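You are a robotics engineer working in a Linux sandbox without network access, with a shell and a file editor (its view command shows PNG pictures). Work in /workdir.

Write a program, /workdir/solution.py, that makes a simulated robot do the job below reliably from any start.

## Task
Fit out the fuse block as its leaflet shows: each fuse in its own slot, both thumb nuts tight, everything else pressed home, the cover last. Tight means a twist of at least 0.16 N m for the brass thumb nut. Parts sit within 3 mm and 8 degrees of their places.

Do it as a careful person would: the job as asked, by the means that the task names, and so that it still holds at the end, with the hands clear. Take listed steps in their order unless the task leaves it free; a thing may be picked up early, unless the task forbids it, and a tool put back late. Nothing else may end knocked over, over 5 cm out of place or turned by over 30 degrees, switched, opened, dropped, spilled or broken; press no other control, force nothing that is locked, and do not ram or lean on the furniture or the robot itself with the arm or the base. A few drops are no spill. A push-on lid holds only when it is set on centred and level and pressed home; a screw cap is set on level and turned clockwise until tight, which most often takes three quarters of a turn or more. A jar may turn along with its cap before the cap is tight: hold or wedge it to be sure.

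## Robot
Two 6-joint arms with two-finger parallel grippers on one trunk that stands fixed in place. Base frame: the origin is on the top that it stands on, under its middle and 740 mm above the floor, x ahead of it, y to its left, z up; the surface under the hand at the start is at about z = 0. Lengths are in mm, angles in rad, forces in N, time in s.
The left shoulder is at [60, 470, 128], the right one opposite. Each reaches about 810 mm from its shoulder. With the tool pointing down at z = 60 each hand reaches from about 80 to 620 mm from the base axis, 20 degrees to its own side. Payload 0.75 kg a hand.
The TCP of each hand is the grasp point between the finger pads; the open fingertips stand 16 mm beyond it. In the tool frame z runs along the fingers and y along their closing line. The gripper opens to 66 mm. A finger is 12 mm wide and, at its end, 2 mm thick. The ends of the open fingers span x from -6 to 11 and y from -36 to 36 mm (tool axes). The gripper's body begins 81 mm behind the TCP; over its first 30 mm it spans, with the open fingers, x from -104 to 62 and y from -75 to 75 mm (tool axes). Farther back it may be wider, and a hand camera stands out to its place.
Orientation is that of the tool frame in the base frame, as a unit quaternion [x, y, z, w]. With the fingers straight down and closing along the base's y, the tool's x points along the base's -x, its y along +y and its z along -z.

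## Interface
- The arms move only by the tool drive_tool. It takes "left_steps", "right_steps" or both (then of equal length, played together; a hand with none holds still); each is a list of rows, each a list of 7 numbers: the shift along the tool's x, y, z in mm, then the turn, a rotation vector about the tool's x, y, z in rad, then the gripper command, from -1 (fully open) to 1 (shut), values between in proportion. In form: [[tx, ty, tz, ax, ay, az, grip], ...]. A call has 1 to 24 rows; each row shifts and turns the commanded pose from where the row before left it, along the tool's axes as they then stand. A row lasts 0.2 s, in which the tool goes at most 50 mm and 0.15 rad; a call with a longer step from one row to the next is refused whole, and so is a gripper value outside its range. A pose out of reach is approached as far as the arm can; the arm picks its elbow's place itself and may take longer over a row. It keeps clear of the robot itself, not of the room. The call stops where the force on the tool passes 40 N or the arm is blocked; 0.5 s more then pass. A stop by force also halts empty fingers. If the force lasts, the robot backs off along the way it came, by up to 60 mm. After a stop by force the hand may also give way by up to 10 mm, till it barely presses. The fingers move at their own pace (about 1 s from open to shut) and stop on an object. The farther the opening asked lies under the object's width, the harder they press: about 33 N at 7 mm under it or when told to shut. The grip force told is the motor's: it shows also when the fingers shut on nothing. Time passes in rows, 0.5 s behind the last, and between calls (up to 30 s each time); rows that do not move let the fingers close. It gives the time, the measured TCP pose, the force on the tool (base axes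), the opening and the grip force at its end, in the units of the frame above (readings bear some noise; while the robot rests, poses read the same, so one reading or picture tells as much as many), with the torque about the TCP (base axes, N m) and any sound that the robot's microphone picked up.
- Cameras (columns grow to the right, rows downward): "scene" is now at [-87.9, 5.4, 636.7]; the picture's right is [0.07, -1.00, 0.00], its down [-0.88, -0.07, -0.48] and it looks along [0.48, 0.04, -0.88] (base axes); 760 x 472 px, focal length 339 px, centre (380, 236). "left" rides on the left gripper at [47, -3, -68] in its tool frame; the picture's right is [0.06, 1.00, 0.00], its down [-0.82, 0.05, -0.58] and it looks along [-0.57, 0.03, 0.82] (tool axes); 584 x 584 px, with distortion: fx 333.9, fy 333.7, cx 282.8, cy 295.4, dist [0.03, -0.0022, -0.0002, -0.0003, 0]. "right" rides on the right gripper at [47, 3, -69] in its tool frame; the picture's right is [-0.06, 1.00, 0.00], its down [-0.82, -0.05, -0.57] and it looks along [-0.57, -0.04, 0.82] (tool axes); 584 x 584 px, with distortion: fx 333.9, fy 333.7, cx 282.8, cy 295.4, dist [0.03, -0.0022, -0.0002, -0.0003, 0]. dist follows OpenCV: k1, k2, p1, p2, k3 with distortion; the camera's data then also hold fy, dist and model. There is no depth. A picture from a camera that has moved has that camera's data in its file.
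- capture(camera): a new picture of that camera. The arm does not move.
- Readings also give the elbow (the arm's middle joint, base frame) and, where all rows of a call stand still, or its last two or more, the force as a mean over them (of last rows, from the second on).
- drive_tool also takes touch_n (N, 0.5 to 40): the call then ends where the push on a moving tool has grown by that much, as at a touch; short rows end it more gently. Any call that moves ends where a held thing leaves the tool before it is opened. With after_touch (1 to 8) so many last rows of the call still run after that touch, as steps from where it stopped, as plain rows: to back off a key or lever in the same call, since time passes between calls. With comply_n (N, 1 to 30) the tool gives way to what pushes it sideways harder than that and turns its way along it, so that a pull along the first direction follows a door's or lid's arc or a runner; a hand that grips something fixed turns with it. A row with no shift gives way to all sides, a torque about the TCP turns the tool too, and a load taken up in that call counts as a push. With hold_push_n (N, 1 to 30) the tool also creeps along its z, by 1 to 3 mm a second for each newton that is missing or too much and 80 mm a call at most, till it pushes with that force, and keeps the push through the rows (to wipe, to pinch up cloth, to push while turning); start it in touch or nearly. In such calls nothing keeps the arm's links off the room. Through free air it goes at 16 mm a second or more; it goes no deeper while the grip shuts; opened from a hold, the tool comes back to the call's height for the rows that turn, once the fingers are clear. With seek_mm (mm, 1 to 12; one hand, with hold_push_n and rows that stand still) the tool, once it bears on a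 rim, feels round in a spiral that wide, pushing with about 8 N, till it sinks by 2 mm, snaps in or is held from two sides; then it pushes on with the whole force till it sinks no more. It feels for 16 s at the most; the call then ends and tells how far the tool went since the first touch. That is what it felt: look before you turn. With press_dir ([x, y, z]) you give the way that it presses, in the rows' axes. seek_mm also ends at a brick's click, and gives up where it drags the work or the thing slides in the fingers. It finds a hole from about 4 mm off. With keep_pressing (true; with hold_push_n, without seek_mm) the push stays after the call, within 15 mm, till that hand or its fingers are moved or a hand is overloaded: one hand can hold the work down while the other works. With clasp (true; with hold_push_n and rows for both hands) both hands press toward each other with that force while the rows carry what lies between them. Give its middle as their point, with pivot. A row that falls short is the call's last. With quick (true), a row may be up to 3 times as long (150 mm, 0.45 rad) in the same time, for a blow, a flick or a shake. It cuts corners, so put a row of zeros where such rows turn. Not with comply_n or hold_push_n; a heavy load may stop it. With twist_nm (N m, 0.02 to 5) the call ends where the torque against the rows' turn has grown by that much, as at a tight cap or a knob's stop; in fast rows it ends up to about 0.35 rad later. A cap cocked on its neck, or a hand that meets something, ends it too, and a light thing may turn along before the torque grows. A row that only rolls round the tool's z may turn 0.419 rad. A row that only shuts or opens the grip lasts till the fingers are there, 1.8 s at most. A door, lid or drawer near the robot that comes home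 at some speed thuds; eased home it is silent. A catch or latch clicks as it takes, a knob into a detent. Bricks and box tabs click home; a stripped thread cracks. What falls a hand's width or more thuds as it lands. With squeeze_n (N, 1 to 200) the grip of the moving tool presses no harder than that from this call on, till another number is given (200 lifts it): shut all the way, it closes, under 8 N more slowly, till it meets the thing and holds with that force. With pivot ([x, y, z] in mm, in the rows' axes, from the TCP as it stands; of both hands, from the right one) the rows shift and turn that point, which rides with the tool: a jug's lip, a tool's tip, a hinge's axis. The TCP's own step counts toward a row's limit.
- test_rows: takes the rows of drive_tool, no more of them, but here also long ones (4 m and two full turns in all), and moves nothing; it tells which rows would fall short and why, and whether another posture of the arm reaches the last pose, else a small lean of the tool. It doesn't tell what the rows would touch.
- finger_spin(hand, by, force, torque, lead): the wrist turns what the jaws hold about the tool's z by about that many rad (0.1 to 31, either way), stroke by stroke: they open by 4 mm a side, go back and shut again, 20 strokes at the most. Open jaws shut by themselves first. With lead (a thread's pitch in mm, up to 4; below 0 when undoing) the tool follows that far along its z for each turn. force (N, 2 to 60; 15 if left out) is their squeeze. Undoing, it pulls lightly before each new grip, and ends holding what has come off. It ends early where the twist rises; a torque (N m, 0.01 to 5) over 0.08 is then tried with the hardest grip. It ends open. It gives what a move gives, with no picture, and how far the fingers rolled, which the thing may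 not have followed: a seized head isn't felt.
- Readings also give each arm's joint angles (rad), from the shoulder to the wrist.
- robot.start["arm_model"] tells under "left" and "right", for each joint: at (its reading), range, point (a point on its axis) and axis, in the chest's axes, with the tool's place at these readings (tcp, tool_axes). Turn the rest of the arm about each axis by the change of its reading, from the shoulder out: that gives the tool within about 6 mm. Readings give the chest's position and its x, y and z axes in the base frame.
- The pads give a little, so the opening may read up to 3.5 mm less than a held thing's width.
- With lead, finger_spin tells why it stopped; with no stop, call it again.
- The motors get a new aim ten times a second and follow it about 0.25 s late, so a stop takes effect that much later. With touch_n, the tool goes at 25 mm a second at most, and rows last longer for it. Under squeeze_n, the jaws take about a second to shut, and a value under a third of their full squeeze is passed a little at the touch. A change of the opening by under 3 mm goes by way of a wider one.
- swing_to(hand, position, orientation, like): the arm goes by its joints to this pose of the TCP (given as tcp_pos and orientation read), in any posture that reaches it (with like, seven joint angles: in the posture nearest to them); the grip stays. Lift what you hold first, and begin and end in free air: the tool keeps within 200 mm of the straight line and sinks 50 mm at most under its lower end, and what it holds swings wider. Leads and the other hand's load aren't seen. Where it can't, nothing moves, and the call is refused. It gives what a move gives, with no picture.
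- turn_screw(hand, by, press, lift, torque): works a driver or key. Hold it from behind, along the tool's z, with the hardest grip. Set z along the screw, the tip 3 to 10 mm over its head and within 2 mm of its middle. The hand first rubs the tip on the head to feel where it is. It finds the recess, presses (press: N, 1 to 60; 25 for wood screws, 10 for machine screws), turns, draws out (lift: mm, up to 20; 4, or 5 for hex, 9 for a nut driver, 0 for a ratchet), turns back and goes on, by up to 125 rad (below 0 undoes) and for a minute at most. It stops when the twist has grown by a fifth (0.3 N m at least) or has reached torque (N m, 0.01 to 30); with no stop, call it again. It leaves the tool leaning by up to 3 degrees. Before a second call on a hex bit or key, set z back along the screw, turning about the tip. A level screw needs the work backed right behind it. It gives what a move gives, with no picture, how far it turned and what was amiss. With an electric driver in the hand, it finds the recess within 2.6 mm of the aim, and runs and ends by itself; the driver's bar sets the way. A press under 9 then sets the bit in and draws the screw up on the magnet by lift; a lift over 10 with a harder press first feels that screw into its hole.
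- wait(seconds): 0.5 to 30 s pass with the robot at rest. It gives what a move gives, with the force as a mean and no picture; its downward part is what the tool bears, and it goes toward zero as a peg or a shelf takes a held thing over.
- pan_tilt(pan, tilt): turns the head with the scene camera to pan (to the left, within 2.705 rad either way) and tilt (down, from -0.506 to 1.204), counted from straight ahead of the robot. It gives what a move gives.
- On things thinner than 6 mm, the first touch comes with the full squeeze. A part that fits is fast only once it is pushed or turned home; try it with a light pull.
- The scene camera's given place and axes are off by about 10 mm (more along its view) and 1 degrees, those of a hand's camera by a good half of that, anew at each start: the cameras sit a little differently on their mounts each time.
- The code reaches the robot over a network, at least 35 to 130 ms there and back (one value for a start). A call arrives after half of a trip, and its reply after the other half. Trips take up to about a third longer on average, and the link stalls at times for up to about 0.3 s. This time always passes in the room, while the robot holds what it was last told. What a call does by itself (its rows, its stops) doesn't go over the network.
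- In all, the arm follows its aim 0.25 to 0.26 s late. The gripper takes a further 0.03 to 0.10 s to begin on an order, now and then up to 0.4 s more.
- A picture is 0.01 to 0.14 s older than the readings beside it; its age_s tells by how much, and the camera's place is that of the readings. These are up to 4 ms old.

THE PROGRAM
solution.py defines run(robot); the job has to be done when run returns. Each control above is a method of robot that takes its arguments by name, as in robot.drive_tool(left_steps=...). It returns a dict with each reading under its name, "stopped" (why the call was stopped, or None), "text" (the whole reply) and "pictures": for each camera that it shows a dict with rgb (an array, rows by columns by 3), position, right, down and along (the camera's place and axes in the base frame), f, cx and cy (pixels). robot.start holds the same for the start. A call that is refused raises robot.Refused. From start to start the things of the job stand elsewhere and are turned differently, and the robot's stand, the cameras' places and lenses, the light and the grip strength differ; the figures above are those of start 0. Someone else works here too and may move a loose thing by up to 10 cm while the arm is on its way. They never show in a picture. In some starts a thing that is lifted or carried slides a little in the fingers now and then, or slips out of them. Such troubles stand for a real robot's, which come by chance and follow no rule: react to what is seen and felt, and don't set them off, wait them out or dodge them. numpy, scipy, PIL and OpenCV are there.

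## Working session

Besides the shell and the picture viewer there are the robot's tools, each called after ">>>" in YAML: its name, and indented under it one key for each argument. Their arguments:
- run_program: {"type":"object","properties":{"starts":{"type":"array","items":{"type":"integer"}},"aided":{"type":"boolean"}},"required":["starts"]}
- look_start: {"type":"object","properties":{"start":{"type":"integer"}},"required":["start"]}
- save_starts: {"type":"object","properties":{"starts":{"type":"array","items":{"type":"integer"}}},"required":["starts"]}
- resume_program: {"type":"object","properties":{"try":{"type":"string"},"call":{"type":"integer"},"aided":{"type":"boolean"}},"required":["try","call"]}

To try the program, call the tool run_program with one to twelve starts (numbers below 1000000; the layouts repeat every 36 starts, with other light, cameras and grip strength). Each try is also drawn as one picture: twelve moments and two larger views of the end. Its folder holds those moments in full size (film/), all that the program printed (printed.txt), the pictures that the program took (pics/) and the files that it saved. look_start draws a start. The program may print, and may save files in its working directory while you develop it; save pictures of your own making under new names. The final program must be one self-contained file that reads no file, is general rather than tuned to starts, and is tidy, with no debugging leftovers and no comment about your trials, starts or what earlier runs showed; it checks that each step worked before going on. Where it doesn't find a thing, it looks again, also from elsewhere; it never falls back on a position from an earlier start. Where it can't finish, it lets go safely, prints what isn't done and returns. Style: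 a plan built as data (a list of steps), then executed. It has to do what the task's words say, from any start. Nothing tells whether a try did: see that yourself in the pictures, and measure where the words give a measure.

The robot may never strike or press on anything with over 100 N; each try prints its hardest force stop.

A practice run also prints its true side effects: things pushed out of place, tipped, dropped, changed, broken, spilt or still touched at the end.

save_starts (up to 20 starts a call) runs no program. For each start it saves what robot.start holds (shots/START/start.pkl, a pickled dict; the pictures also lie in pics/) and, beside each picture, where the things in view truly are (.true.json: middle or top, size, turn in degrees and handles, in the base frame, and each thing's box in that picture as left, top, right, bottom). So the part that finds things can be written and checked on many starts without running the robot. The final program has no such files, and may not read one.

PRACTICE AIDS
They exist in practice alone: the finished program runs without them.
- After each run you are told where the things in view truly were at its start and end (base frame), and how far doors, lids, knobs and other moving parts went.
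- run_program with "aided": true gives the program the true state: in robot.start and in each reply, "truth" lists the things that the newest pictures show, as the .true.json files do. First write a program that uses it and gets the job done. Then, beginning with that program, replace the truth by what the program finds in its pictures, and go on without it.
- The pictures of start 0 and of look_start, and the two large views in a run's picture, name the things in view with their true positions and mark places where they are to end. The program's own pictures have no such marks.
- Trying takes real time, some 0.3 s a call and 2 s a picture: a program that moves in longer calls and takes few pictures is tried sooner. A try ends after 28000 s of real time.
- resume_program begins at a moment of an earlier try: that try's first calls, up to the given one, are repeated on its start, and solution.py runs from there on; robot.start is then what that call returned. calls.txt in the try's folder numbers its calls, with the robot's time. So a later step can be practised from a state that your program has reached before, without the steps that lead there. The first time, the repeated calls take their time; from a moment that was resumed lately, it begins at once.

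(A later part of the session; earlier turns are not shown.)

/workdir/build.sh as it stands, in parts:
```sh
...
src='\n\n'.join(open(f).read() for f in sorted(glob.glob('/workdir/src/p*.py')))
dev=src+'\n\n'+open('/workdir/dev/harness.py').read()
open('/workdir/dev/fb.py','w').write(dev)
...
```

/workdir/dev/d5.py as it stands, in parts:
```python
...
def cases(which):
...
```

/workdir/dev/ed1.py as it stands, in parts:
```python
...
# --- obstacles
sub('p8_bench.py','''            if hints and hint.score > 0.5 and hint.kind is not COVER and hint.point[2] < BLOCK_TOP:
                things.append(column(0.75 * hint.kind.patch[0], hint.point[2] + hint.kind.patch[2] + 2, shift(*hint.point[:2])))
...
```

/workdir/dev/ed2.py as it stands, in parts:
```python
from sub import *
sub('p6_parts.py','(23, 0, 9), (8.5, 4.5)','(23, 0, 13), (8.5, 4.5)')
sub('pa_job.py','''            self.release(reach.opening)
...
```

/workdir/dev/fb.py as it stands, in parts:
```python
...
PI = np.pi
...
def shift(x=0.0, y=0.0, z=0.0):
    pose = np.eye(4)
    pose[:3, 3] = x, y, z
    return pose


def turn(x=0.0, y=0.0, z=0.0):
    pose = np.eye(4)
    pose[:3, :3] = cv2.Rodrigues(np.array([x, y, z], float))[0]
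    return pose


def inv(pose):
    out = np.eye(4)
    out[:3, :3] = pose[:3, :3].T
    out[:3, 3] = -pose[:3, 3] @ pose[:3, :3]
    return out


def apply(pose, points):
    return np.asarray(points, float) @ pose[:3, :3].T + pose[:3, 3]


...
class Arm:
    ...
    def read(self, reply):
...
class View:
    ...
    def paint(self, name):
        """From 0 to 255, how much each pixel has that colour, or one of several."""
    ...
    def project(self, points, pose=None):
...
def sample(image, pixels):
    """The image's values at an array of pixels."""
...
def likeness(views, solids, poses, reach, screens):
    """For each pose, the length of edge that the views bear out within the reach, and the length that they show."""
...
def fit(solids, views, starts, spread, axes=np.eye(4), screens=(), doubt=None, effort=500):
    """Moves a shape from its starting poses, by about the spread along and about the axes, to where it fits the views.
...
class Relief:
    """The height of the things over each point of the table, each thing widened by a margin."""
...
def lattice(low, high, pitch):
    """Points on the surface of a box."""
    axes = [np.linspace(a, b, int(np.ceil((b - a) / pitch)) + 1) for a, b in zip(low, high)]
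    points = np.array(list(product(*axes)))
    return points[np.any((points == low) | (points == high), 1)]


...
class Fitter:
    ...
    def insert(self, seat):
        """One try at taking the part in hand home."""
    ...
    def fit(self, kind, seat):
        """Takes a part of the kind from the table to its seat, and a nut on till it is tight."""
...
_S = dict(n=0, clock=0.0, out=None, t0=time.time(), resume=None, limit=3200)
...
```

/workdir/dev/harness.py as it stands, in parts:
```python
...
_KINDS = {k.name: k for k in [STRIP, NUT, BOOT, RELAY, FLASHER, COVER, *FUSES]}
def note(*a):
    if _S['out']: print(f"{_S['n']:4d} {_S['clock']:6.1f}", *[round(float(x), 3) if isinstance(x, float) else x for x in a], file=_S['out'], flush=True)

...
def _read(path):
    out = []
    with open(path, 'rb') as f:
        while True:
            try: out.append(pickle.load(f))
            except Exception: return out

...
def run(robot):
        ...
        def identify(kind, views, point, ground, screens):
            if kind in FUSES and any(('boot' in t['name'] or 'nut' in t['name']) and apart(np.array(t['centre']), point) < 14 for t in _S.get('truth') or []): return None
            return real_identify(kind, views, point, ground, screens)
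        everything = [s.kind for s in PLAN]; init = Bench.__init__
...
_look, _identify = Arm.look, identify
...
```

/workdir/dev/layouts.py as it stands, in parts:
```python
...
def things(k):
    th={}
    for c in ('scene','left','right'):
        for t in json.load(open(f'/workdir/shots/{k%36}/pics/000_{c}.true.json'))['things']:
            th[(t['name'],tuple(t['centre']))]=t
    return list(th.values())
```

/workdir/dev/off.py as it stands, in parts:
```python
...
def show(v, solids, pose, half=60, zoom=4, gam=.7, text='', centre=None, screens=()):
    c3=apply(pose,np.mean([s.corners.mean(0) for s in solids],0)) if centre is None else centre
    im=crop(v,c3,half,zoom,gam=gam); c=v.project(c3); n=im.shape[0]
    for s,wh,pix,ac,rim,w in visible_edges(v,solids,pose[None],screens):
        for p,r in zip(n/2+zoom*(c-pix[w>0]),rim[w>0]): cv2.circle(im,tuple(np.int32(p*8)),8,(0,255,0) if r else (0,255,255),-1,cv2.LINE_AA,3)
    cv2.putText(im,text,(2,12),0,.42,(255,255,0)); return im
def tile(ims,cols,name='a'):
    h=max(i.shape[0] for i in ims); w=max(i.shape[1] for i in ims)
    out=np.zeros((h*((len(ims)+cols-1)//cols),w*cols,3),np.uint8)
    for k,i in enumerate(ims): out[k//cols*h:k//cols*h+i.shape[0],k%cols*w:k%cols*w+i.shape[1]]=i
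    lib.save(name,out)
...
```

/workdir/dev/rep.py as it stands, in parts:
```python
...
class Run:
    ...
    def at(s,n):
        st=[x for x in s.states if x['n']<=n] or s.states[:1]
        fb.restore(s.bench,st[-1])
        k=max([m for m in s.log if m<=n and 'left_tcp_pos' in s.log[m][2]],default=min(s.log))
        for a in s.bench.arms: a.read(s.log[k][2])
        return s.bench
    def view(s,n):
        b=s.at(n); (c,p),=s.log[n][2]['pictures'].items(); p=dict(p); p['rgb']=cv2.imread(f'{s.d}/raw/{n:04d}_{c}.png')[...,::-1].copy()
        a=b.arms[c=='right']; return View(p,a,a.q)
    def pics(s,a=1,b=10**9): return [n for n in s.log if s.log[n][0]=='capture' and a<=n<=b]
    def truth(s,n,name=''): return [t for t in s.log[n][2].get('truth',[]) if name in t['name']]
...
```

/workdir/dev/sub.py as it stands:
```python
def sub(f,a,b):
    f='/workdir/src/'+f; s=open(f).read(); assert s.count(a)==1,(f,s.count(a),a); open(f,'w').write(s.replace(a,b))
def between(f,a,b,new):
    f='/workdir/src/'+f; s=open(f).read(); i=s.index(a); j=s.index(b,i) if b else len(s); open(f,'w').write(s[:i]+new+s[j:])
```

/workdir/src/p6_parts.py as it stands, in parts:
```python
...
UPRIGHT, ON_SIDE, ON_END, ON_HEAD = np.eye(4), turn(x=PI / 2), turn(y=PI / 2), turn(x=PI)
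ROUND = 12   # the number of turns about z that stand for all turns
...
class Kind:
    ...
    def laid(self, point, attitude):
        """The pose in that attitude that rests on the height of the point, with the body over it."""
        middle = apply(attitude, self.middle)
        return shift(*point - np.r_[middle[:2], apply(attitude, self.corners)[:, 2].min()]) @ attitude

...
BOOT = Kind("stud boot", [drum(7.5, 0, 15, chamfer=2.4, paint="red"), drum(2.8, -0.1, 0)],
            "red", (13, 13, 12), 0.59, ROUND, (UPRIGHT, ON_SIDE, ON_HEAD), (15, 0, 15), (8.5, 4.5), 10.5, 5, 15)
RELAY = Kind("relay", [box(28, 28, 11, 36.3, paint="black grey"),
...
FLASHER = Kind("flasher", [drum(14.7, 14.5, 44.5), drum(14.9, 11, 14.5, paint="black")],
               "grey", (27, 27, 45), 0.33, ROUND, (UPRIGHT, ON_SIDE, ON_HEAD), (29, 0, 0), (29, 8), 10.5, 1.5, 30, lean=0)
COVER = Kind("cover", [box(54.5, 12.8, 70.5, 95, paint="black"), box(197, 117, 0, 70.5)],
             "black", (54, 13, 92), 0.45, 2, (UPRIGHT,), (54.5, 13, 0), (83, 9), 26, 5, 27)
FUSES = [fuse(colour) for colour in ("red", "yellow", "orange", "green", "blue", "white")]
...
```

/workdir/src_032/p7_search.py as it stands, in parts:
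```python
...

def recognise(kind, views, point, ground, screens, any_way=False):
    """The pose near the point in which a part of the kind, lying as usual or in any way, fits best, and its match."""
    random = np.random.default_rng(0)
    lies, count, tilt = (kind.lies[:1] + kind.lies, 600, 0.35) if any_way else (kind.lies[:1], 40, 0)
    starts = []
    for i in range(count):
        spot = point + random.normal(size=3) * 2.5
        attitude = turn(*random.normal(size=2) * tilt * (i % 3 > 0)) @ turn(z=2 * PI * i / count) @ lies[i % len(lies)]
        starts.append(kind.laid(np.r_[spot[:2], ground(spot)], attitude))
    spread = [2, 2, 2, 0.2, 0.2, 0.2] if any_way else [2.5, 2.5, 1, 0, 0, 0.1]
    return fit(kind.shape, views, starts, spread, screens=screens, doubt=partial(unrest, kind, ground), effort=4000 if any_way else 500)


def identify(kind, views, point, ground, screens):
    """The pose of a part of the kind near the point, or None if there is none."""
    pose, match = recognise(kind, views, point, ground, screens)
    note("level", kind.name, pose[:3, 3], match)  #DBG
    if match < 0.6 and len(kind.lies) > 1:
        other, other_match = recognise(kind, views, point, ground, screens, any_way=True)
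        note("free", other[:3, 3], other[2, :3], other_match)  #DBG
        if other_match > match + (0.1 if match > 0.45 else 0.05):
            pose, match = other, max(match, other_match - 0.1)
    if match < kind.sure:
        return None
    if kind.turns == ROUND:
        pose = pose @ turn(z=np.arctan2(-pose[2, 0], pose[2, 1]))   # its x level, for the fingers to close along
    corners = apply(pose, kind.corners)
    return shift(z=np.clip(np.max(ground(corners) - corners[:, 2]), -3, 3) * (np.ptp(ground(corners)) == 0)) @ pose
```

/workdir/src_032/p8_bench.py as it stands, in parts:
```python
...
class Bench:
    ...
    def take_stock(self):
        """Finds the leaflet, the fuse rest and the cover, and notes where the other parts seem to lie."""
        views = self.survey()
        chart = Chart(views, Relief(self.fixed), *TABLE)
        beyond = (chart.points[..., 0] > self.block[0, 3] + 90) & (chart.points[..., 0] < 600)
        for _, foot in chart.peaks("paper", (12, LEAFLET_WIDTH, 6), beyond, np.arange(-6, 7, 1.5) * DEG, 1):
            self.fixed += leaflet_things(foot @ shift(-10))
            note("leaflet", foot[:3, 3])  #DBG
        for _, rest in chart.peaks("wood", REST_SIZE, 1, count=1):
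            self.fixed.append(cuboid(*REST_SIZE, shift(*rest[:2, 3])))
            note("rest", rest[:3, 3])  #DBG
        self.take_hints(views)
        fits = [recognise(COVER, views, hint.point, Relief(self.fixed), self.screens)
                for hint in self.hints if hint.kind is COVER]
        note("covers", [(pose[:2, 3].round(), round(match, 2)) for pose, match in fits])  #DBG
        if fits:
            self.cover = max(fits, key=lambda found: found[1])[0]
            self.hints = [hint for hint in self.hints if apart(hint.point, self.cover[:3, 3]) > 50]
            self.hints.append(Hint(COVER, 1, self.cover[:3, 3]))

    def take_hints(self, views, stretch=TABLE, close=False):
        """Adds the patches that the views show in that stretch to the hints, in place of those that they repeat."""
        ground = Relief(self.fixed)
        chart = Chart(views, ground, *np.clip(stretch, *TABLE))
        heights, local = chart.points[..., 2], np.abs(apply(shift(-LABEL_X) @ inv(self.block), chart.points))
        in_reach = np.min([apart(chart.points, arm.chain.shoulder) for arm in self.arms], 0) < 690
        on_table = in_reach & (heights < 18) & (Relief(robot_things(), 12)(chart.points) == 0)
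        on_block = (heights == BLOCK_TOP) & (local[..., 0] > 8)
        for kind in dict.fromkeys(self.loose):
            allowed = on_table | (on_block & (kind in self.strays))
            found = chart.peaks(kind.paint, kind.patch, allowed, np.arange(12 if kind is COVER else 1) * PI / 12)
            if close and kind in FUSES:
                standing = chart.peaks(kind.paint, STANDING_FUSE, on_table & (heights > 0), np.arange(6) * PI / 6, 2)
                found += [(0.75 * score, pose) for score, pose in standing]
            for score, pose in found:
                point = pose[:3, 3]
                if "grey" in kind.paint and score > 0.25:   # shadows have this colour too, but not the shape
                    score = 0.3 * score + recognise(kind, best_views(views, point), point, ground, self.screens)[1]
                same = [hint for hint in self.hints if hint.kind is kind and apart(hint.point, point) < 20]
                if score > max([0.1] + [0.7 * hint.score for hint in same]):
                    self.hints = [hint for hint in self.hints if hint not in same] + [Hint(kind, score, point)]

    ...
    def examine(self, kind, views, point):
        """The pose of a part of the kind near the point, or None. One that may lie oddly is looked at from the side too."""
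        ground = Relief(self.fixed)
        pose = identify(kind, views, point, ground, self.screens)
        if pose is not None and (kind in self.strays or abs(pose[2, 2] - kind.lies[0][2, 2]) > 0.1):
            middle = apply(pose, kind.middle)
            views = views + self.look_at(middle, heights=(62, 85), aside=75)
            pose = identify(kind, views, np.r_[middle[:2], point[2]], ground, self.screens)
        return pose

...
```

```bash
cd /workdir/dev && cat layouts.py | head -20; python3 - <<'E'
from layouts import things
for k in range(36):
    T=things(k); T=T.values() if isinstance(T,dict) else T
    odd=[(t['name'],t['centre'],t['tilt']) for t in T if t.get('tilt',0)>5 and not (t['name'].endswith('fuse') or 'A fuse' in t['name'] or 'blade' in t['name']) and 'leaflet' not in t['name']]
    if odd: print(k,odd)
E
python3 - <<'E'
import sys; sys.path.insert(0,'/workdir/dev')
from rep import *
for s,name in ((7,'boot'),(5,'relay')):
    R=Run(f'032_start{s}'); last=None
    for n in [0]+R.pics():
        for t in R.truth(n,name):
            if (s==7 and t['centre'][1]>0) or (s==5 and t['centre'][1]<200):
                c=(tuple(np.round(np.array(t['centre'])/5)*5),t['tilt'])
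                if c!=last: print(s,n,t['centre'],t['tilt']); last=c
E
```

```text
import json, numpy as np
def things(k):
    th={}
    for c in ('scene','left','right'):
        for t in json.load(open(f'/workdir/shots/{k%36}/pics/000_{c}.true.json'))['things']:
            th[(t['name'],tuple(t['centre']))]=t
    return list(th.values())
7 200 [103.0, 104.0, 7.0] 90
7 235 [111.0, 57.0, 7.0] 0
7 235 [103.0, 104.0, 7.0] 90
7 237 [111.0, 57.0, 7.0] 0
7 237 [103.0, 104.0, 7.0] 90
7 241 [111.0, 57.0, 7.0] 0
7 241 [103.0, 104.0, 7.0] 90
7 249 [111.0, 57.0, 7.0] 0
7 249 [103.0, 104.0, 7.0] 90
7 256 [111.0, 57.0, 7.0] 0
7 256 [103.0, 104.0, 7.0] 90
7 258 [111.0, 57.0, 7.0] 0
7 258 [103.0, 104.0, 7.0] 90
7 260 [111.0, 57.0, 7.0] 0
7 260 [103.0, 104.0, 7.0] 90
7 262 [111.0, 57.0, 7.0] 0
7 262 [103.0, 104.0, 7.0] 90
7 264 [111.0, 57.0, 7.0] 0
7 264 [103.0, 104.0, 7.0] 90
7 266 [111.0, 57.0, 7.0] 0
7 266 [103.0, 104.0, 7.0] 90
7 269 [111.0, 57.0, 7.0] 0
7 269 [103.0, 104.0, 7.0] 90
7 276 [111.0, 57.0, 7.0] 0
7 276 [103.0, 104.0, 7.0] 90
7 286 [111.0, 57.0, 7.0] 0
7 286 [103.0, 104.0, 7.0] 90
7 289 [111.0, 57.0, 7.0] 0
7 289 [103.0, 104.0, 7.0] 90
7 293 [111.0, 57.0, 7.0] 0
7 293 [103.0, 104.0, 7.0] 90
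7 301 [111.0, 57.0, 7.0] 0
7 301 [103.0, 104.0, 7.0] 90
7 307 [111.0, 57.0, 7.0] 0
7 307 [103.0, 104.0, 7.0] 90
7 309 [111.0, 57.0, 7.0] 0
7 309 [103.0, 104.0, 7.0] 90
7 311 [111.0, 57.0, 7.0] 0
7 311 [103.0, 104.0, 7.0] 90
7 313 [111.0, 57.0, 7.0] 0
7 313 [103.0, 104.0, 7.0] 90
7 315 [111.0, 57.0, 7.0] 0
7 315 [103.0, 104.0, 7.0] 90
7 317 [111.0, 57.0, 7.0] 0
7 317 [103.0, 104.0, 7.0] 90
7 319 [111.0, 57.0, 7.0] 0
7 319 [103.0, 104.0, 7.0] 90
7 321 [111.0, 57.0, 7.0] 0
7 321 [103.0, 104.0, 7.0] 90
7 323 [111.0, 57.0, 7.0] 0
7 323 [103.0, 104.0, 7.0] 90
7 325 [111.0, 57.0, 7.0] 0
7 325 [103.0, 104.0, 7.0] 90
7 327 [111.0, 57.0, 7.0] 0
7 327 [103.0, 104.0, 7.0] 90
7 329 [111.0, 57.0, 7.0] 0
7 329 [103.0, 104.0, 7.0] 90
7 331 [111.0, 57.0, 7.0] 0
7 331 [103.0, 104.0, 7.0] 90
7 333 [111.0, 57.0, 7.0] 0
7 333 [103.0, 104.0, 7.0] 90
7 335 [111.0, 57.0, 7.0] 0
7 335 [103.0, 104.0, 7.0] 90
7 337 [111.0, 57.0, 7.0] 0
7 337 [103.0, 104.0, 7.0] 90
7 340 [111.0, 57.0, 7.0] 0
7 340 [103.0, 104.0, 7.0] 90
7 343 [111.0, 57.0, 7.0] 0
7 343 [103.0, 104.0, 7.0] 90
7 345 [111.0, 57.0, 7.0] 0
7 345 [103.0, 104.0, 7.0] 90
7 347 [111.0, 57.0, 7.0] 0
7 347 [103.0, 104.0, 7.0] 90
7 349 [111.0, 57.0, 7.0] 0
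7 349 [103.0, 104.0, 7.0] 90
7 351 [111.0, 57.0, 7.0] 0
7 351 [103.0, 104.0, 7.0] 90
7 353 [111.0, 57.0, 7.0] 0
7 353 [103.0, 104.0, 7.0] 90
7 355 [111.0, 57.0, 7.0] 0
7 355 [103.0, 104.0, 7.0] 90
7 357 [111.0, 57.0, 7.0] 0
7 357 [103.0, 104.0, 7.0] 90
7 359 [111.0, 57.0, 7.0] 0
7 359 [103.0, 104.0, 7.0] 90
7 361 [111.0, 57.0, 7.0] 0
7 361 [103.0, 104.0, 7.0] 90
7 363 [111.0, 57.0, 7.0] 0
7 363 [103.0, 104.0, 7.0] 90
7 365 [111.0, 57.0, 7.0] 0
7 365 [103.0, 104.0, 7.0] 90
7 367 [111.0, 57.0, 7.0] 0
7 367 [103.0, 104.0, 7.0] 90
7 369 [111.0, 57.0, 7.0] 0
7 369 [103.0, 104.0, 7.0] 90
7 371 [111.0, 57.0, 7.0] 0
7 371 [103.0, 104.0, 7.0] 90
7 373 [111.0, 57.0, 7.0] 0
7 373 [103.0, 104.0, 7.0] 90
7 375 [111.0, 57.0, 7.0] 0
7 375 [103.0, 104.0, 7.0] 90
7 377 [111.0, 57.0, 7.0] 0
7 377 [103.0, 104.0, 7.0] 90
7 379 [111.0, 57.0, 7.0] 0
7 379 [103.0, 104.0, 7.0] 90
7 381 [111.0, 57.0, 7.0] 0
7 381 [103.0, 104.0, 7.0] 90
7 384 [111.0, 57.0, 7.0] 0
7 384 [103.0, 104.0, 7.0] 90
7 386 [111.0, 57.0, 7.0] 0
7 386 [103.0, 104.0, 7.0] 90
7 389 [111.0, 57.0, 7.0] 0
7 389 [103.0, 104.0, 7.0] 90
7 391 [111.0, 57.0, 7.0] 0
7 391 [103.0, 104.0, 7.0] 90
7 393 [111.0, 57.0, 7.0] 0
7 393 [103.0, 104.0, 7.0] 90
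7 395 [111.0, 57.0, 7.0] 0
7 395 [103.0, 104.0, 7.0] 90
7 398 [111.0, 57.0, 7.0] 0
7 398 [103.0, 104.0, 7.0] 90
7 400 [111.0, 57.0, 7.0] 0
7 400 [103.0, 104.0, 7.0] 90
7 403 [111.0, 57.0, 7.0] 0
7 403 [103.0, 104.0, 7.0] 90
7 405 [111.0, 57.0, 7.0] 0
7 405 [103.0, 104.0, 7.0] 90
7 407 [111.0, 57.0, 7.0] 0
7 407 [103.0, 104.0, 7.0] 90
7 409 [111.0, 57.0, 7.0] 0
7 409 [103.0, 104.0, 7.0] 90
7 411 [111.0, 57.0, 7.0] 0
7 411 [103.0, 104.0, 7.0] 90
7 413 [111.0, 57.0, 7.0] 0
7 413 [103.0, 104.0, 7.0] 90
7 415 [111.0, 57.0, 7.0] 0
7 415 [103.0, 104.0, 7.0] 90
7 417 [111.0, 57.0, 7.0] 0
7 417 [103.0, 104.0, 7.0] 90
7 419 [111.0, 57.0, 7.0] 0
7 419 [103.0, 104.0, 7.0] 90
7 421 [111.0, 57.0, 7.0] 0
7 421 [103.0, 104.0, 7.0] 90
7 423 [111.0, 57.0, 7.0] 0
7 423 [103.0, 104.0, 7.0] 90
7 425 [111.0, 57.0, 7.0] 0
7 425 [103.0, 104.0, 7.0] 90
7 428 [111.0, 57.0, 7.0] 0
7 428 [103.0, 104.0, 7.0] 90
7 430 [111.0, 57.0, 7.0] 0
7 430 [103.0, 104.0, 7.0] 90
7 433 [111.0, 57.0, 7.0] 0
7 433 [103.0, 104.0, 7.0] 90
7 435 [111.0, 57.0, 7.0] 0
7 435 [103.0, 104.0, 7.0] 90
7 437 [111.0, 57.0, 7.0] 0
7 437 [103.0, 104.0, 7.0] 90
7 439 [111.0, 57.0, 7.0] 0
7 439 [103.0, 104.0, 7.0] 90
7 441 [111.0, 57.0, 7.0] 0
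7 441 [103.0, 104.0, 7.0] 90
7 443 [111.0, 57.0, 7.0] 0
7 443 [103.0, 104.0, 7.0] 90
7 445 [111.0, 57.0, 7.0] 0
7 445 [103.0, 104.0, 7.0] 90
7 448 [111.0, 57.0, 7.0] 0
7 448 [103.0, 104.0, 7.0] 90
7 450 [111.0, 57.0, 7.0] 0
7 450 [103.0, 104.0, 7.0] 90
7 452 [111.0, 57.0, 7.0] 0
7 452 [103.0, 104.0, 7.0] 90
7 454 [111.0, 57.0, 7.0] 0
7 454 [103.0, 104.0, 7.0] 90
7 456 [111.0, 57.0, 7.0] 0
7 456 [103.0, 104.0, 7.0] 90
7 459 [111.0, 57.0, 7.0] 0
7 459 [103.0, 104.0, 7.0] 90
7 461 [111.0, 57.0, 7.0] 0
7 461 [103.0, 104.0, 7.0] 90
7 463 [111.0, 57.0, 7.0] 0
7 463 [103.0, 104.0, 7.0] 90
7 466 [111.0, 57.0, 7.0] 0
7 466 [103.0, 104.0, 7.0] 90
7 469 [111.0, 57.0, 7.0] 0
7 469 [103.0, 104.0, 7.0] 90
7 482 [111.0, 57.0, 7.0] 0
7 482 [103.0, 104.0, 7.0] 90
7 484 [111.0, 57.0, 7.0] 0
7 484 [103.0, 104.0, 7.0] 90
7 486 [111.0, 57.0, 7.0] 0
7 486 [103.0, 104.0, 7.0] 90
7 489 [111.0, 57.0, 7.0] 0
7 489 [103.0, 104.0, 7.0] 90
7 497 [111.0, 57.0, 7.0] 0
7 497 [103.0, 104.0, 7.0] 90
7 507 [111.0, 57.0, 7.0] 0
7 507 [103.0, 104.0, 7.0] 90
7 510 [111.0, 57.0, 7.0] 0
7 510 [103.0, 104.0, 7.0] 90
7 513 [111.0, 57.0, 7.0] 0
7 513 [103.0, 104.0, 7.0] 90
7 515 [111.0, 57.0, 7.0] 0
7 515 [103.0, 104.0, 7.0] 90
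7 519 [178.0, 99.0, 7.0] 0
7 519 [103.0, 104.0, 7.0] 90
7 523 [178.0, 99.0, 7.0] 0
7 523 [103.0, 104.0, 7.0] 90
7 525 [178.0, 99.0, 7.0] 0
7 525 [103.0, 104.0, 7.0] 90
7 527 [178.0, 99.0, 7.0] 0
7 527 [103.0, 104.0, 7.0] 90
7 530 [178.0, 99.0, 7.0] 0
7 530 [103.0, 104.0, 7.0] 90
7 532 [178.0, 99.0, 7.0] 0
7 532 [103.0, 104.0, 7.0] 90
7 534 [178.0, 99.0, 7.0] 0
7 534 [103.0, 104.0, 7.0] 90
7 536 [178.0, 99.0, 7.0] 0
7 536 [103.0, 104.0, 7.0] 90
7 538 [178.0, 99.0, 7.0] 0
7 538 [103.0, 104.0, 7.0] 90
7 542 [178.0, 99.0, 7.0] 0
7 542 [103.0, 104.0, 7.0] 90
5 0 [437.0, 6.0, 18.0] 0
5 0 [390.0, 104.0, 18.0] 0
5 4 [437.0, 6.0, 18.0] 0
5 4 [390.0, 104.0, 18.0] 0
5 6 [437.0, 6.0, 18.0] 0
5 6 [390.0, 104.0, 18.0] 0
5 8 [437.0, 6.0, 18.0] 0
5 8 [390.0, 104.0, 18.0] 0
5 10 [437.0, 6.0, 18.0] 0
5 10 [390.0, 104.0, 18.0] 0
5 12 [437.0, 6.0, 18.0] 0
5 12 [390.0, 104.0, 18.0] 0
5 15 [437.0, 6.0, 18.0] 0
5 15 [390.0, 104.0, 18.0] 0
5 17 [437.0, 6.0, 18.0] 0
5 17 [390.0, 104.0, 18.0] 0
5 19 [437.0, 6.0, 18.0] 0
5 19 [390.0, 104.0, 18.0] 0
5 21 [437.0, 6.0, 18.0] 0
5 21 [390.0, 104.0, 18.0] 0
5 23 [437.0, 6.0, 18.0] 0
5 23 [390.0, 104.0, 18.0] 0
5 25 [437.0, 6.0, 18.0] 0
5 25 [390.0, 104.0, 18.0] 0
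5 27 [437.0, 6.0, 18.0] 0
5 27 [390.0, 104.0, 18.0] 0
5 29 [437.0, 6.0, 18.0] 0
5 29 [390.0, 104.0, 18.0] 0
5 31 [437.0, 6.0, 18.0] 0
5 31 [390.0, 104.0, 18.0] 0
5 33 [437.0, 6.0, 18.0] 0
5 33 [390.0, 104.0, 18.0] 0
5 36 [437.0, 6.0, 18.0] 0
5 36 [390.0, 104.0, 18.0] 0
5 38 [437.0, 6.0, 18.0] 0
5 38 [390.0, 104.0, 18.0] 0
5 40 [437.0, 6.0, 18.0] 0
5 40 [390.0, 104.0, 18.0] 0
5 42 [437.0, 6.0, 18.0] 0
5 42 [390.0, 104.0, 18.0] 0
5 44 [437.0, 6.0, 18.0] 0
5 44 [390.0, 104.0, 18.0] 0
5 46 [437.0, 6.0, 18.0] 0
5 46 [390.0, 104.0, 18.0] 0
5 48 [437.0, 6.0, 18.0] 0
5 48 [390.0, 104.0, 18.0] 0
5 51 [437.0, 6.0, 18.0] 0
5 51 [390.0, 104.0, 18.0] 0
5 64 [437.0, 6.0, 18.0] 0
5 64 [390.0, 104.0, 18.0] 0
5 69 [437.0, 6.0, 18.0] 0
5 69 [390.0, 104.0, 18.0] 0
5 77 [437.0, 6.0, 18.0] 0
5 77 [390.0, 104.0, 18.0] 0
5 83 [437.0, 6.0, 18.0] 0
5 83 [390.0, 104.0, 18.0] 0
5 85 [437.0, 6.0, 18.0] 0
5 85 [390.0, 104.0, 18.0] 0
5 88 [437.0, 6.0, 18.0] 0
5 88 [390.0, 104.0, 18.0] 0
5 90 [437.0, 6.0, 18.0] 0
5 90 [390.0, 104.0, 18.0] 0
5 93 [437.0, 6.0, 18.0] 0
5 93 [390.0, 104.0, 18.0] 0
5 95 [437.0, 6.0, 18.0] 0
5 95 [390.0, 104.0, 18.0] 0
5 97 [437.0, 6.0, 18.0] 0
5 97 [390.0, 104.0, 18.0] 0
5 99 [437.0, 6.0, 18.0] 0
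5 99 [390.0, 104.0, 18.0] 0
5 101 [437.0, 6.0, 18.0] 0
5 101 [390.0, 104.0, 18.0] 0
5 103 [437.0, 6.0, 18.0] 0
5 103 [390.0, 104.0, 18.0] 0
5 106 [437.0, 6.0, 18.0] 0
5 106 [390.0, 104.0, 18.0] 0
5 108 [437.0, 6.0, 18.0] 0
5 108 [390.0, 104.0, 18.0] 0
5 111 [437.0, 6.0, 18.0] 0
5 111 [390.0, 104.0, 18.0] 0
5 113 [437.0, 6.0, 18.0] 0
5 113 [390.0, 104.0, 18.0] 0
5 115 [437.0, 6.0, 18.0] 0
5 115 [390.0, 104.0, 18.0] 0
5 117 [437.0, 6.0, 18.0] 0
5 117 [390.0, 104.0, 18.0] 0
5 120 [437.0, 6.0, 18.0] 0
5 120 [390.0, 104.0, 18.0] 0
5 122 [437.0, 6.0, 18.0] 0
5 122 [390.0, 104.0, 18.0] 0
5 125 [437.0, 6.0, 18.0] 0
5 125 [390.0, 104.0, 18.0] 0
5 127 [437.0, 6.0, 18.0] 0
5 127 [390.0, 104.0, 18.0] 0
5 129 [437.0, 6.0, 18.0] 0
5 129 [390.0, 104.0, 18.0] 0
5 131 [437.0, 6.0, 18.0] 0
5 131 [390.0, 104.0, 18.0] 0
5 133 [437.0, 6.0, 18.0] 0
5 133 [390.0, 104.0, 18.0] 0
5 135 [437.0, 6.0, 18.0] 0
5 135 [390.0, 104.0, 18.0] 0
5 137 [437.0, 6.0, 18.0] 0
5 137 [390.0, 104.0, 18.0] 0
5 139 [437.0, 6.0, 18.0] 0
5 139 [390.0, 104.0, 18.0] 0
5 142 [437.0, 6.0, 18.0] 0
5 142 [390.0, 104.0, 18.0] 0
5 144 [437.0, 6.0, 18.0] 0
5 144 [390.0, 104.0, 18.0] 0
5 146 [437.0, 6.0, 18.0] 0
5 146 [390.0, 104.0, 18.0] 0
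5 148 [437.0, 6.0, 18.0] 0
5 148 [390.0, 104.0, 18.0] 0
5 151 [437.0, 6.0, 18.0] 0
5 151 [390.0, 104.0, 18.0] 0
5 153 [437.0, 6.0, 18.0] 0
5 153 [390.0, 104.0, 18.0] 0
5 156 [437.0, 6.0, 18.0] 0
5 156 [390.0, 104.0, 18.0] 0
5 158 [437.0, 6.0, 18.0] 0
5 158 [390.0, 104.0, 18.0] 0
5 162 [437.0, 6.0, 18.0] 0
5 162 [390.0, 104.0, 18.0] 0
5 172 [484.0, 25.0, 14.0] 90
5 172 [390.0, 104.0, 18.0] 0
5 174 [484.0, 25.0, 14.0] 90
5 174 [390.0, 104.0, 18.0] 0
5 176 [484.0, 25.0, 14.0] 90
5 176 [390.0, 104.0, 18.0] 0
5 178 [484.0, 25.0, 14.0] 90
5 178 [390.0, 104.0, 18.0] 0
5 180 [484.0, 25.0, 14.0] 90
5 180 [390.0, 104.0, 18.0] 0
5 182 [484.0, 25.0, 14.0] 90
5 182 [390.0, 104.0, 18.0] 0
5 185 [484.0, 25.0, 14.0] 90
5 185 [390.0, 104.0, 18.0] 0
5 187 [484.0, 25.0, 14.0] 90
5 187 [390.0, 104.0, 18.0] 0
5 190 [484.0, 25.0, 14.0] 90
5 190 [390.0, 104.0, 18.0] 0
5 192 [484.0, 25.0, 14.0] 90
5 192 [390.0, 104.0, 18.0] 0
5 194 [484.0, 25.0, 14.0] 90
5 194 [390.0, 104.0, 18.0] 0
5 196 [484.0, 25.0, 14.0] 90
5 196 [390.0, 104.0, 18.0] 0
5 199 [484.0, 25.0, 14.0] 90
5 199 [390.0, 104.0, 18.0] 0
5 201 [484.0, 25.0, 14.0] 90
5 201 [390.0, 104.0, 18.0] 0
5 203 [484.0, 25.0, 14.0] 90
5 203 [390.0, 104.0, 18.0] 0
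5 205 [484.0, 25.0, 14.0] 90
5 205 [390.0, 104.0, 18.0] 0
5 207 [484.0, 25.0, 14.0] 90
5 207 [390.0, 104.0, 18.0] 0
5 209 [484.0, 25.0, 14.0] 90
5 209 [390.0, 104.0, 18.0] 0
5 211 [484.0, 25.0, 14.0] 90
5 211 [390.0, 104.0, 18.0] 0
5 213 [484.0, 25.0, 14.0] 90
5 213 [390.0, 104.0, 18.0] 0
5 215 [484.0, 25.0, 14.0] 90
5 215 [390.0, 104.0, 18.0] 0
5 217 [484.0, 25.0, 14.0] 90
5 217 [390.0, 104.0, 18.0] 0
5 220 [484.0, 25.0, 14.0] 90
5 220 [390.0, 104.0, 18.0] 0
5 222 [484.0, 25.0, 14.0] 90
5 222 [390.0, 104.0, 18.0] 0
5 225 [484.0, 25.0, 14.0] 90
5 225 [390.0, 104.0, 18.0] 0
5 227 [484.0, 25.0, 14.0] 90
5 227 [390.0, 104.0, 18.0] 0
5 229 [484.0, 25.0, 14.0] 90
5 229 [390.0, 104.0, 18.0] 0
5 231 [484.0, 25.0, 14.0] 90
5 231 [390.0, 104.0, 18.0] 0
5 234 [484.0, 25.0, 14.0] 90
5 234 [390.0, 104.0, 18.0] 0
5 236 [484.0, 25.0, 14.0] 90
5 236 [390.0, 104.0, 18.0] 0
5 238 [484.0, 25.0, 14.0] 90
5 238 [390.0, 104.0, 18.0] 0
5 240 [484.0, 25.0, 14.0] 90
5 240 [390.0, 104.0, 18.0] 0
5 243 [484.0, 25.0, 14.0] 90
5 243 [390.0, 104.0, 18.0] 0
5 245 [484.0, 25.0, 14.0] 90
5 245 [390.0, 104.0, 18.0] 0
5 247 [484.0, 25.0, 14.0] 90
5 247 [390.0, 104.0, 18.0] 0
5 249 [484.0, 25.0, 14.0] 90
5 249 [390.0, 104.0, 18.0] 0
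5 251 [484.0, 25.0, 14.0] 90
5 251 [390.0, 104.0, 18.0] 0
5 253 [484.0, 25.0, 14.0] 90
5 253 [390.0, 104.0, 18.0] 0
5 255 [484.0, 25.0, 14.0] 90
5 255 [390.0, 104.0, 18.0] 0
5 257 [484.0, 25.0, 14.0] 90
5 257 [390.0, 104.0, 18.0] 0
5 259 [484.0, 25.0, 14.0] 90
5 259 [390.0, 104.0, 18.0] 0
5 261 [484.0, 25.0, 14.0] 90
5 261 [390.0, 104.0, 18.0] 0
5 264 [484.0, 25.0, 14.0] 90
5 264 [390.0, 104.0, 18.0] 0
5 266 [484.0, 25.0, 14.0] 90
5 266 [390.0, 104.0, 18.0] 0
5 268 [484.0, 25.0, 14.0] 90
5 268 [390.0, 104.0, 18.0] 0
5 270 [484.0, 25.0, 14.0] 90
5 270 [390.0, 104.0, 18.0] 0
5 272 [484.0, 25.0, 14.0] 90
5 272 [390.0, 104.0, 18.0] 0
5 274 [484.0, 25.0, 14.0] 90
5 274 [390.0, 104.0, 18.0] 0
5 277 [484.0, 25.0, 14.0] 90
5 277 [390.0, 104.0, 18.0] 0
5 279 [484.0, 25.0, 14.0] 90
5 279 [390.0, 104.0, 18.0] 0
5 281 [484.0, 25.0, 14.0] 90
5 281 [390.0, 104.0, 18.0] 0
5 283 [484.0, 25.0, 14.0] 90
5 283 [390.0, 104.0, 18.0] 0
5 285 [484.0, 25.0, 14.0] 90
5 285 [390.0, 104.0, 18.0] 0
5 288 [484.0, 25.0, 14.0] 90
5 288 [390.0, 104.0, 18.0] 0
5 290 [484.0, 25.0, 14.0] 90
5 290 [390.0, 104.0, 18.0] 0
5 292 [484.0, 25.0, 14.0] 90
5 292 [390.0, 104.0, 18.0] 0
5 294 [484.0, 25.0, 14.0] 90
5 294 [390.0, 104.0, 18.0] 0
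5 296 [484.0, 25.0, 14.0] 90
5 296 [390.0, 104.0, 18.0] 0
5 299 [484.0, 25.0, 14.0] 90
5 299 [390.0, 104.0, 18.0] 0
5 301 [484.0, 25.0, 14.0] 90
5 301 [390.0, 104.0, 18.0] 0
5 304 [484.0, 25.0, 14.0] 90
5 304 [390.0, 104.0, 18.0] 0
5 307 [484.0, 25.0, 14.0] 90
5 307 [390.0, 104.0, 18.0] 0
5 310 [484.0, 25.0, 14.0] 90
5 310 [390.0, 104.0, 18.0] 0
5 323 [484.0, 25.0, 14.0] 90
5 323 [390.0, 104.0, 18.0] 0
5 325 [484.0, 25.0, 14.0] 90
5 325 [390.0, 104.0, 18.0] 0
5 328 [484.0, 25.0, 14.0] 90
5 328 [390.0, 104.0, 18.0] 0
5 332 [484.0, 25.0, 14.0] 90
5 332 [390.0, 104.0, 18.0] 0
5 346 [484.0, 25.0, 14.0] 90
5 346 [390.0, 104.0, 18.0] 0
5 348 [484.0, 25.0, 14.0] 90
5 348 [390.0, 104.0, 18.0] 0
5 351 [484.0, 25.0, 14.0] 90
5 351 [390.0, 104.0, 18.0] 0
5 354 [484.0, 25.0, 14.0] 90
5 354 [390.0, 104.0, 18.0] 0
5 367 [484.0, 25.0, 14.0] 90
5 367 [390.0, 104.0, 18.0] 0
5 369 [484.0, 25.0, 14.0] 90
5 369 [390.0, 104.0, 18.0] 0
5 372 [484.0, 25.0, 14.0] 90
5 372 [390.0, 104.0, 18.0] 0
5 375 [484.0, 25.0, 14.0] 90
5 375 [390.0, 104.0, 18.0] 0
5 387 [484.0, 25.0, 14.0] 90
5 387 [390.0, 104.0, 18.0] 0
5 390 [484.0, 25.0, 14.0] 90
5 390 [390.0, 104.0, 18.0] 0
5 393 [484.0, 25.0, 14.0] 90
5 393 [390.0, 104.0, 18.0] 0
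5 396 [484.0, 25.0, 14.0] 90
5 396 [390.0, 104.0, 18.0] 0
5 403 [484.0, 25.0, 14.0] 90
5 403 [390.0, 104.0, 18.0] 0
5 412 [484.0, 25.0, 14.0] 90
5 412 [390.0, 104.0, 18.0] 0
5 414 [484.0, 25.0, 14.0] 90
5 414 [390.0, 104.0, 18.0] 0
5 417 [484.0, 25.0, 14.0] 90
5 417 [390.0, 104.0, 18.0] 0
5 425 [484.0, 25.0, 14.0] 90
5 425 [390.0, 104.0, 18.0] 0
5 432 [484.0, 25.0, 14.0] 90
5 432 [390.0, 104.0, 18.0] 0
5 434 [484.0, 25.0, 14.0] 90
5 434 [390.0, 104.0, 18.0] 0
5 436 [484.0, 25.0, 14.0] 90
5 436 [390.0, 104.0, 18.0] 0
5 438 [484.0, 25.0, 14.0] 90
5 438 [390.0, 104.0, 18.0] 0
5 441 [484.0, 25.0, 14.0] 90
5 441 [390.0, 104.0, 18.0] 0
5 448 [484.0, 25.0, 14.0] 90
5 448 [390.0, 104.0, 18.0] 0
5 457 [484.0, 25.0, 14.0] 90
5 457 [390.0, 104.0, 18.0] 0
5 460 [484.0, 25.0, 14.0] 90
5 460 [390.0, 104.0, 18.0] 0
5 465 [484.0, 25.0, 14.0] 90
5 465 [390.0, 104.0, 18.0] 0
5 472 [484.0, 25.0, 14.0] 90
5 472 [390.0, 104.0, 18.0] 0
5 481 [484.0, 25.0, 14.0] 90
5 481 [390.0, 104.0, 18.0] 0
5 483 [484.0, 25.0, 14.0] 90
5 483 [390.0, 104.0, 18.0] 0
5 485 [484.0, 25.0, 14.0] 90
5 485 [390.0, 104.0, 18.0] 0
5 487 [484.0, 25.0, 14.0] 90
5 487 [390.0, 104.0, 18.0] 0
5 489 [484.0, 25.0, 14.0] 90
5 489 [390.0, 104.0, 18.0] 0
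5 491 [484.0, 25.0, 14.0] 90
5 491 [390.0, 104.0, 18.0] 0
5 494 [484.0, 25.0, 14.0] 90
5 494 [390.0, 104.0, 18.0] 0
5 497 [484.0, 25.0, 14.0] 90
5 497 [390.0, 104.0, 18.0] 0
5 499 [484.0, 25.0, 14.0] 90
5 499 [390.0, 104.0, 18.0] 0
5 501 [484.0, 25.0, 14.0] 90
5 501 [390.0, 104.0, 18.0] 0
5 503 [484.0, 25.0, 14.0] 90
5 503 [390.0, 104.0, 18.0] 0
5 505 [484.0, 25.0, 14.0] 90
5 505 [390.0, 104.0, 18.0] 0
5 507 [484.0, 25.0, 14.0] 90
5 507 [390.0, 104.0, 18.0] 0
5 510 [484.0, 25.0, 14.0] 90
5 510 [390.0, 104.0, 18.0] 0
5 520 [484.0, 25.0, 14.0] 90
5 520 [390.0, 104.0, 18.0] 0
5 530 [484.0, 25.0, 14.0] 90
5 530 [390.0, 104.0, 18.0] 0
5 532 [484.0, 25.0, 14.0] 90
5 532 [390.0, 104.0, 18.0] 0
5 535 [484.0, 25.0, 14.0] 90
5 535 [390.0, 104.0, 18.0] 0
5 542 [484.0, 25.0, 14.0] 90
5 542 [390.0, 104.0, 18.0] 0
5 549 [484.0, 25.0, 14.0] 90
5 549 [390.0, 104.0, 18.0] 0
5 551 [484.0, 25.0, 14.0] 90
5 551 [390.0, 104.0, 18.0] 0
5 553 [484.0, 25.0, 14.0] 90
5 553 [390.0, 104.0, 18.0] 0
5 555 [484.0, 25.0, 14.0] 90
5 555 [390.0, 104.0, 18.0] 0
5 557 [484.0, 25.0, 14.0] 90
5 557 [390.0, 104.0, 18.0] 0
5 559 [484.0, 25.0, 14.0] 90
5 559 [390.0, 104.0, 18.0] 0
5 562 [484.0, 25.0, 14.0] 90
5 562 [390.0, 104.0, 18.0] 0
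5 574 [484.0, 25.0, 14.0] 90
5 574 [390.0, 104.0, 18.0] 0
5 576 [484.0, 25.0, 14.0] 90
5 576 [390.0, 104.0, 18.0] 0
5 579 [484.0, 25.0, 14.0] 90
5 579 [390.0, 104.0, 18.0] 0
5 582 [484.0, 25.0, 14.0] 90
5 582 [390.0, 104.0, 18.0] 0
5 589 [484.0, 25.0, 14.0] 90
5 589 [390.0, 104.0, 18.0] 0
5 599 [484.0, 25.0, 14.0] 90
5 599 [390.0, 104.0, 18.0] 0
5 601 [484.0, 25.0, 14.0] 90
5 601 [390.0, 104.0, 18.0] 0
5 605 [484.0, 25.0, 14.0] 90
5 605 [390.0, 104.0, 18.0] 0
5 613 [484.0, 25.0, 14.0] 90
5 690 [175.0, 98.0, 18.0] 0
5 692 [484.0, 25.0, 14.0] 90
5 692 [175.0, 98.0, 18.0] 0
5 695 [484.0, 25.0, 14.0] 90
5 695 [175.0, 98.0, 18.0] 0
5 704 [484.0, 25.0, 14.0] 90
5 704 [175.0, 98.0, 18.0] 0
5 710 [484.0, 25.0, 14.0] 90
5 710 [175.0, 98.0, 18.0] 0
5 712 [484.0, 25.0, 14.0] 90
5 712 [175.0, 98.0, 18.0] 0
5 714 [484.0, 25.0, 14.0] 90
5 714 [175.0, 98.0, 18.0] 0
5 716 [484.0, 25.0, 14.0] 90
5 716 [175.0, 98.0, 18.0] 0
5 718 [484.0, 25.0, 14.0] 90
5 718 [175.0, 98.0, 18.0] 0
5 720 [484.0, 25.0, 14.0] 90
5 720 [175.0, 98.0, 18.0] 0
5 723 [484.0, 25.0, 14.0] 90
5 723 [175.0, 98.0, 18.0] 0
5 738 [484.0, 25.0, 14.0] 90
5 738 [175.0, 98.0, 18.0] 0
5 741 [484.0, 25.0, 14.0] 90
5 741 [175.0, 98.0, 18.0] 0
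5 743 [484.0, 25.0, 14.0] 90
5 743 [175.0, 98.0, 18.0] 0
5 747 [484.0, 25.0, 14.0] 90
5 747 [175.0, 98.0, 18.0] 0
5 760 [484.0, 25.0, 14.0] 90
5 760 [175.0, 98.0, 18.0] 0
5 762 [484.0, 25.0, 14.0] 90
5 762 [175.0, 98.0, 18.0] 0
5 764 [484.0, 25.0, 14.0] 90
5 764 [175.0, 98.0, 18.0] 0
5 767 [484.0, 25.0, 14.0] 90
5 767 [175.0, 98.0, 18.0] 0
5 774 [484.0, 25.0, 14.0] 90
5 774 [175.0, 98.0, 18.0] 0
```

```bash
cd /workdir
cd dev && python3 - <<'E'
from sub import *
between('p7_search.py','def recognise(',None,'''def recognise(kind, views, point, ground, screens, lie=None):
    """The pose near the point in which a part of the kind fits best, and its match. It lies level if a lie is given."""
    random = np.random.default_rng(0)
    lies, count, tilt = (kind.lies[:1] + kind.lies, 600, 0.35) if lie is None else ([lie], 40, 0)
    starts = []
    for i in range(count):
        spot = point + random.normal(size=3) * 2.5
        attitude = turn(*random.normal(size=2) * tilt * (i % 3 > 0)) @ turn(z=2 * PI * i / count) @ lies[i % len(lies)]
        starts.append(kind.laid(np.r_[spot[:2], ground(spot)], attitude))
    spread, effort = ([2, 2, 2, 0.2, 0.2, 0.2], 4000) if lie is None else ([2.5, 2.5, 1, 0, 0, 0.1], 500)
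    return fit(kind.shape, views, starts, spread, screens=screens, doubt=partial(unrest, kind, ground), effort=effort)


def likeliest_lie(kind, views, point, ground, screens):
    """The best of the fits in all ways that a part may lie. They are told apart by small things, such as a hole."""
    doubt = partial(unrest, kind, ground)
    fits = [recognise(kind, views, point, ground, screens, lie) for lie in (*kind.lies, None)]
    for pose, _ in fits[:]:
        if abs(pose[2, 2]) < 0.5:   # on its side, it may be the other way round
            about_middle = shift(*apply(pose, kind.middle))
            fits.append(fit(kind.shape, views, about_middle @ turn(z=PI) @ inv(about_middle) @ pose,
                            [1.5, 1.5, 0.5, 0.03, 0.03, 0.1], screens=screens, doubt=doubt, effort=200))
    poses = np.array([pose for pose, _ in fits])
    borne, shown = likeness(views, kind.shape, poses, 0.3, screens)
    aslant = np.arange(len(fits)) == len(kind.lies)
    scores = borne - 0.45 * shown - doubt(poses) - 0.02 * shown * aslant
    note("lies", kind.name, poses[:, 2, 2], scores / len(views), np.array([match for _, match in fits]))  #DBG
    return fits[np.argmax(scores)]


def blades_show(views, flasher):
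    spots = apply(flasher, lattice([-6, -6, 2], [6, 6, 8], 3))
    return max(sample(view.paint("brass"), view.project(spots)).mean() for view in views) > 40


def identify(kind, views, point, ground, screens, stray):
    """The pose of a part of the kind near the point, or None if there is none."""
    pose, match = recognise(kind, views, point, ground, screens, kind.lies[0])
    note("level", kind.name, pose[:3, 3], match)  #DBG
    if kind in FUSES and match < 0.6:
        other, other_match = recognise(kind, views, point, ground, screens)
        note("free", other[:3, 3], other[2, :3], other_match)  #DBG
        if other_match > match + (0.1 if match > 0.45 else 0.05):
            pose, match = other, max(match, other_match - 0.1)
    elif kind not in (*FUSES, COVER) and (stray or match < kind.sure + 0.12):
        pose, match = likeliest_lie(kind, views, point, ground, screens)
    if match < kind.sure or (kind is FLASHER and pose[2, 2] < 0.98 and match < 0.6 and not blades_show(views, pose)):
        return None
    if kind.turns == ROUND:
        pose = pose @ turn(z=np.arctan2(-pose[2, 0], pose[2, 1]))   # its x level, for the fingers to close along
    corners = apply(pose, kind.corners)
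    return shift(z=np.clip(np.max(ground(corners) - corners[:, 2]), -3, 3) * (np.ptp(ground(corners)) == 0)) @ pose
''')
sub('p8_bench.py','recognise(COVER, views, hint.point, Relief(self.fixed), self.screens)','recognise(COVER, views, hint.point, Relief(self.fixed), self.screens, UPRIGHT)')
sub('p8_bench.py','point, ground, self.screens)[1]','point, ground, self.screens, UPRIGHT)[1]')
sub('p8_bench.py','''        pose = identify(kind, views, point, ground, self.screens)
        if pose is not None and (kind in self.strays or''','''        stray = kind in self.strays
        pose = identify(kind, views, point, ground, self.screens, stray)
        if pose is not None and (stray or''')
sub('p8_bench.py','point[2]], ground, self.screens)','point[2]], ground, self.screens, True)')
sub('p6_parts.py','"grey", (27, 27, 45), 0.33,','"grey", (27, 27, 45), 0.39,')
sub('p6_parts.py','"red", (13, 13, 12), 0.59,','"red", (13, 13, 12), 0.57,')
s=open('harness.py').read()
s=s.replace('def identify(kind, views, point, ground, screens):','def identify(kind, views, point, ground, screens, stray):').replace('real_identify(kind, views, point, ground, screens)','real_identify(kind, views, point, ground, screens, stray)').replace('_identify(kind, views, point, ground, screens)','_identify(kind, views, point, ground, screens, stray)')
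open('harness.py','w').write(s)
E
cd .. && ./build.sh && cd dev && cat > i9.py <<'E'
import os; os.environ['OMP_NUM_THREADS']=os.environ['OPENBLAS_NUM_THREADS']='1'
from rep import *
import time, collections
C=collections.Counter(); random=np.random.default_rng(1); T=[]
for d in sorted(glob.glob(f'/workdir/runs/{sys.argv[2]}_start*'))[int(sys.argv[1])::2]:
    if not os.path.exists(d+'/cases.pkl'): continue
    R=Run(d)
    for ns,kind,point,t in fb._read(R.d+'/cases.pkl'):
        if kind=='flasher' and t is None and random.random()>0.2: continue
        k=fb._KINDS[kind]
        if k in FUSES: continue
        if t and t['tilt']<10 and random.random()>0.5: continue
        vs=[R.view(n) for n in ns]; b=R.at(ns[-1]); g=Relief(b.fixed); t0=time.process_time()
        P=identify(k,vs,point,g,b.screens,True); T.append(time.process_time()-t0)
        tilt=None if P is None else np.degrees(np.arccos(np.clip(P[2,2],-1,1)))
        ok=(P is None) if t is None else (P is not None and abs(tilt-t['tilt'])<8)
        C[kind[:5],t is not None,bool(ok)]+=1
        if not ok: print(d[-7:],ns[-1],len(ns),kind,'true',t and t['tilt'],'got',tilt and round(tilt),flush=True)
print(dict(C),'time',np.percentile(T,[50,100]).round(1))
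E
(timeout 560 python3 i9.py 0 032 & timeout 560 python3 i9.py 1 032; wait) 2>&1 | head -30
```

```text
{('stud ', True, True): 19, ('relay', True, True): 8, ('flash', True, True): 13, ('main ', True, True): 6, ('thumb', False, True): 2, ('thumb', True, True): 25, ('stud ', False, True): 3, ('flash', False, True): 8, ('relay', False, True): 1} time [ 4.  12.1]
_start2 742 3 stud boot true 0 got None
```

```bash
cd /workdir/dev && python3 - <<'E' 2>&1 | head -20
from rep import *
import sys
R=Run('032_start2'); fb._S['out']=sys.stdout
for ns,kind,point,t in fb._read(R.d+'/cases.pkl'):
    if ns[-1]!=742: continue
    k=fb._KINDS[kind]; vs=[R.view(n) for n in ns]; b=R.at(ns[-1]); g=Relief(b.fixed)
    P,m=likeliest_lie(k,vs,point,g,b.screens); print(ns,point,t['centre'],P[:3,3])
    tile([show(v,k.shape,P,30,4,text=f'{m:.2f}') for v in vs],3)
E
```

```text
   0    0.0 lies stud boot [ 1.  0. -1.  1.  0.] [11.31  5.02  5.6  11.18  2.54] [0.57 0.51 0.52 0.64 0.47]
[738, 740, 742] [ 502.49 -527.27    0.  ] [510.0, -521.0, 7.0] [ 502.81 -526.94   -2.42]
```

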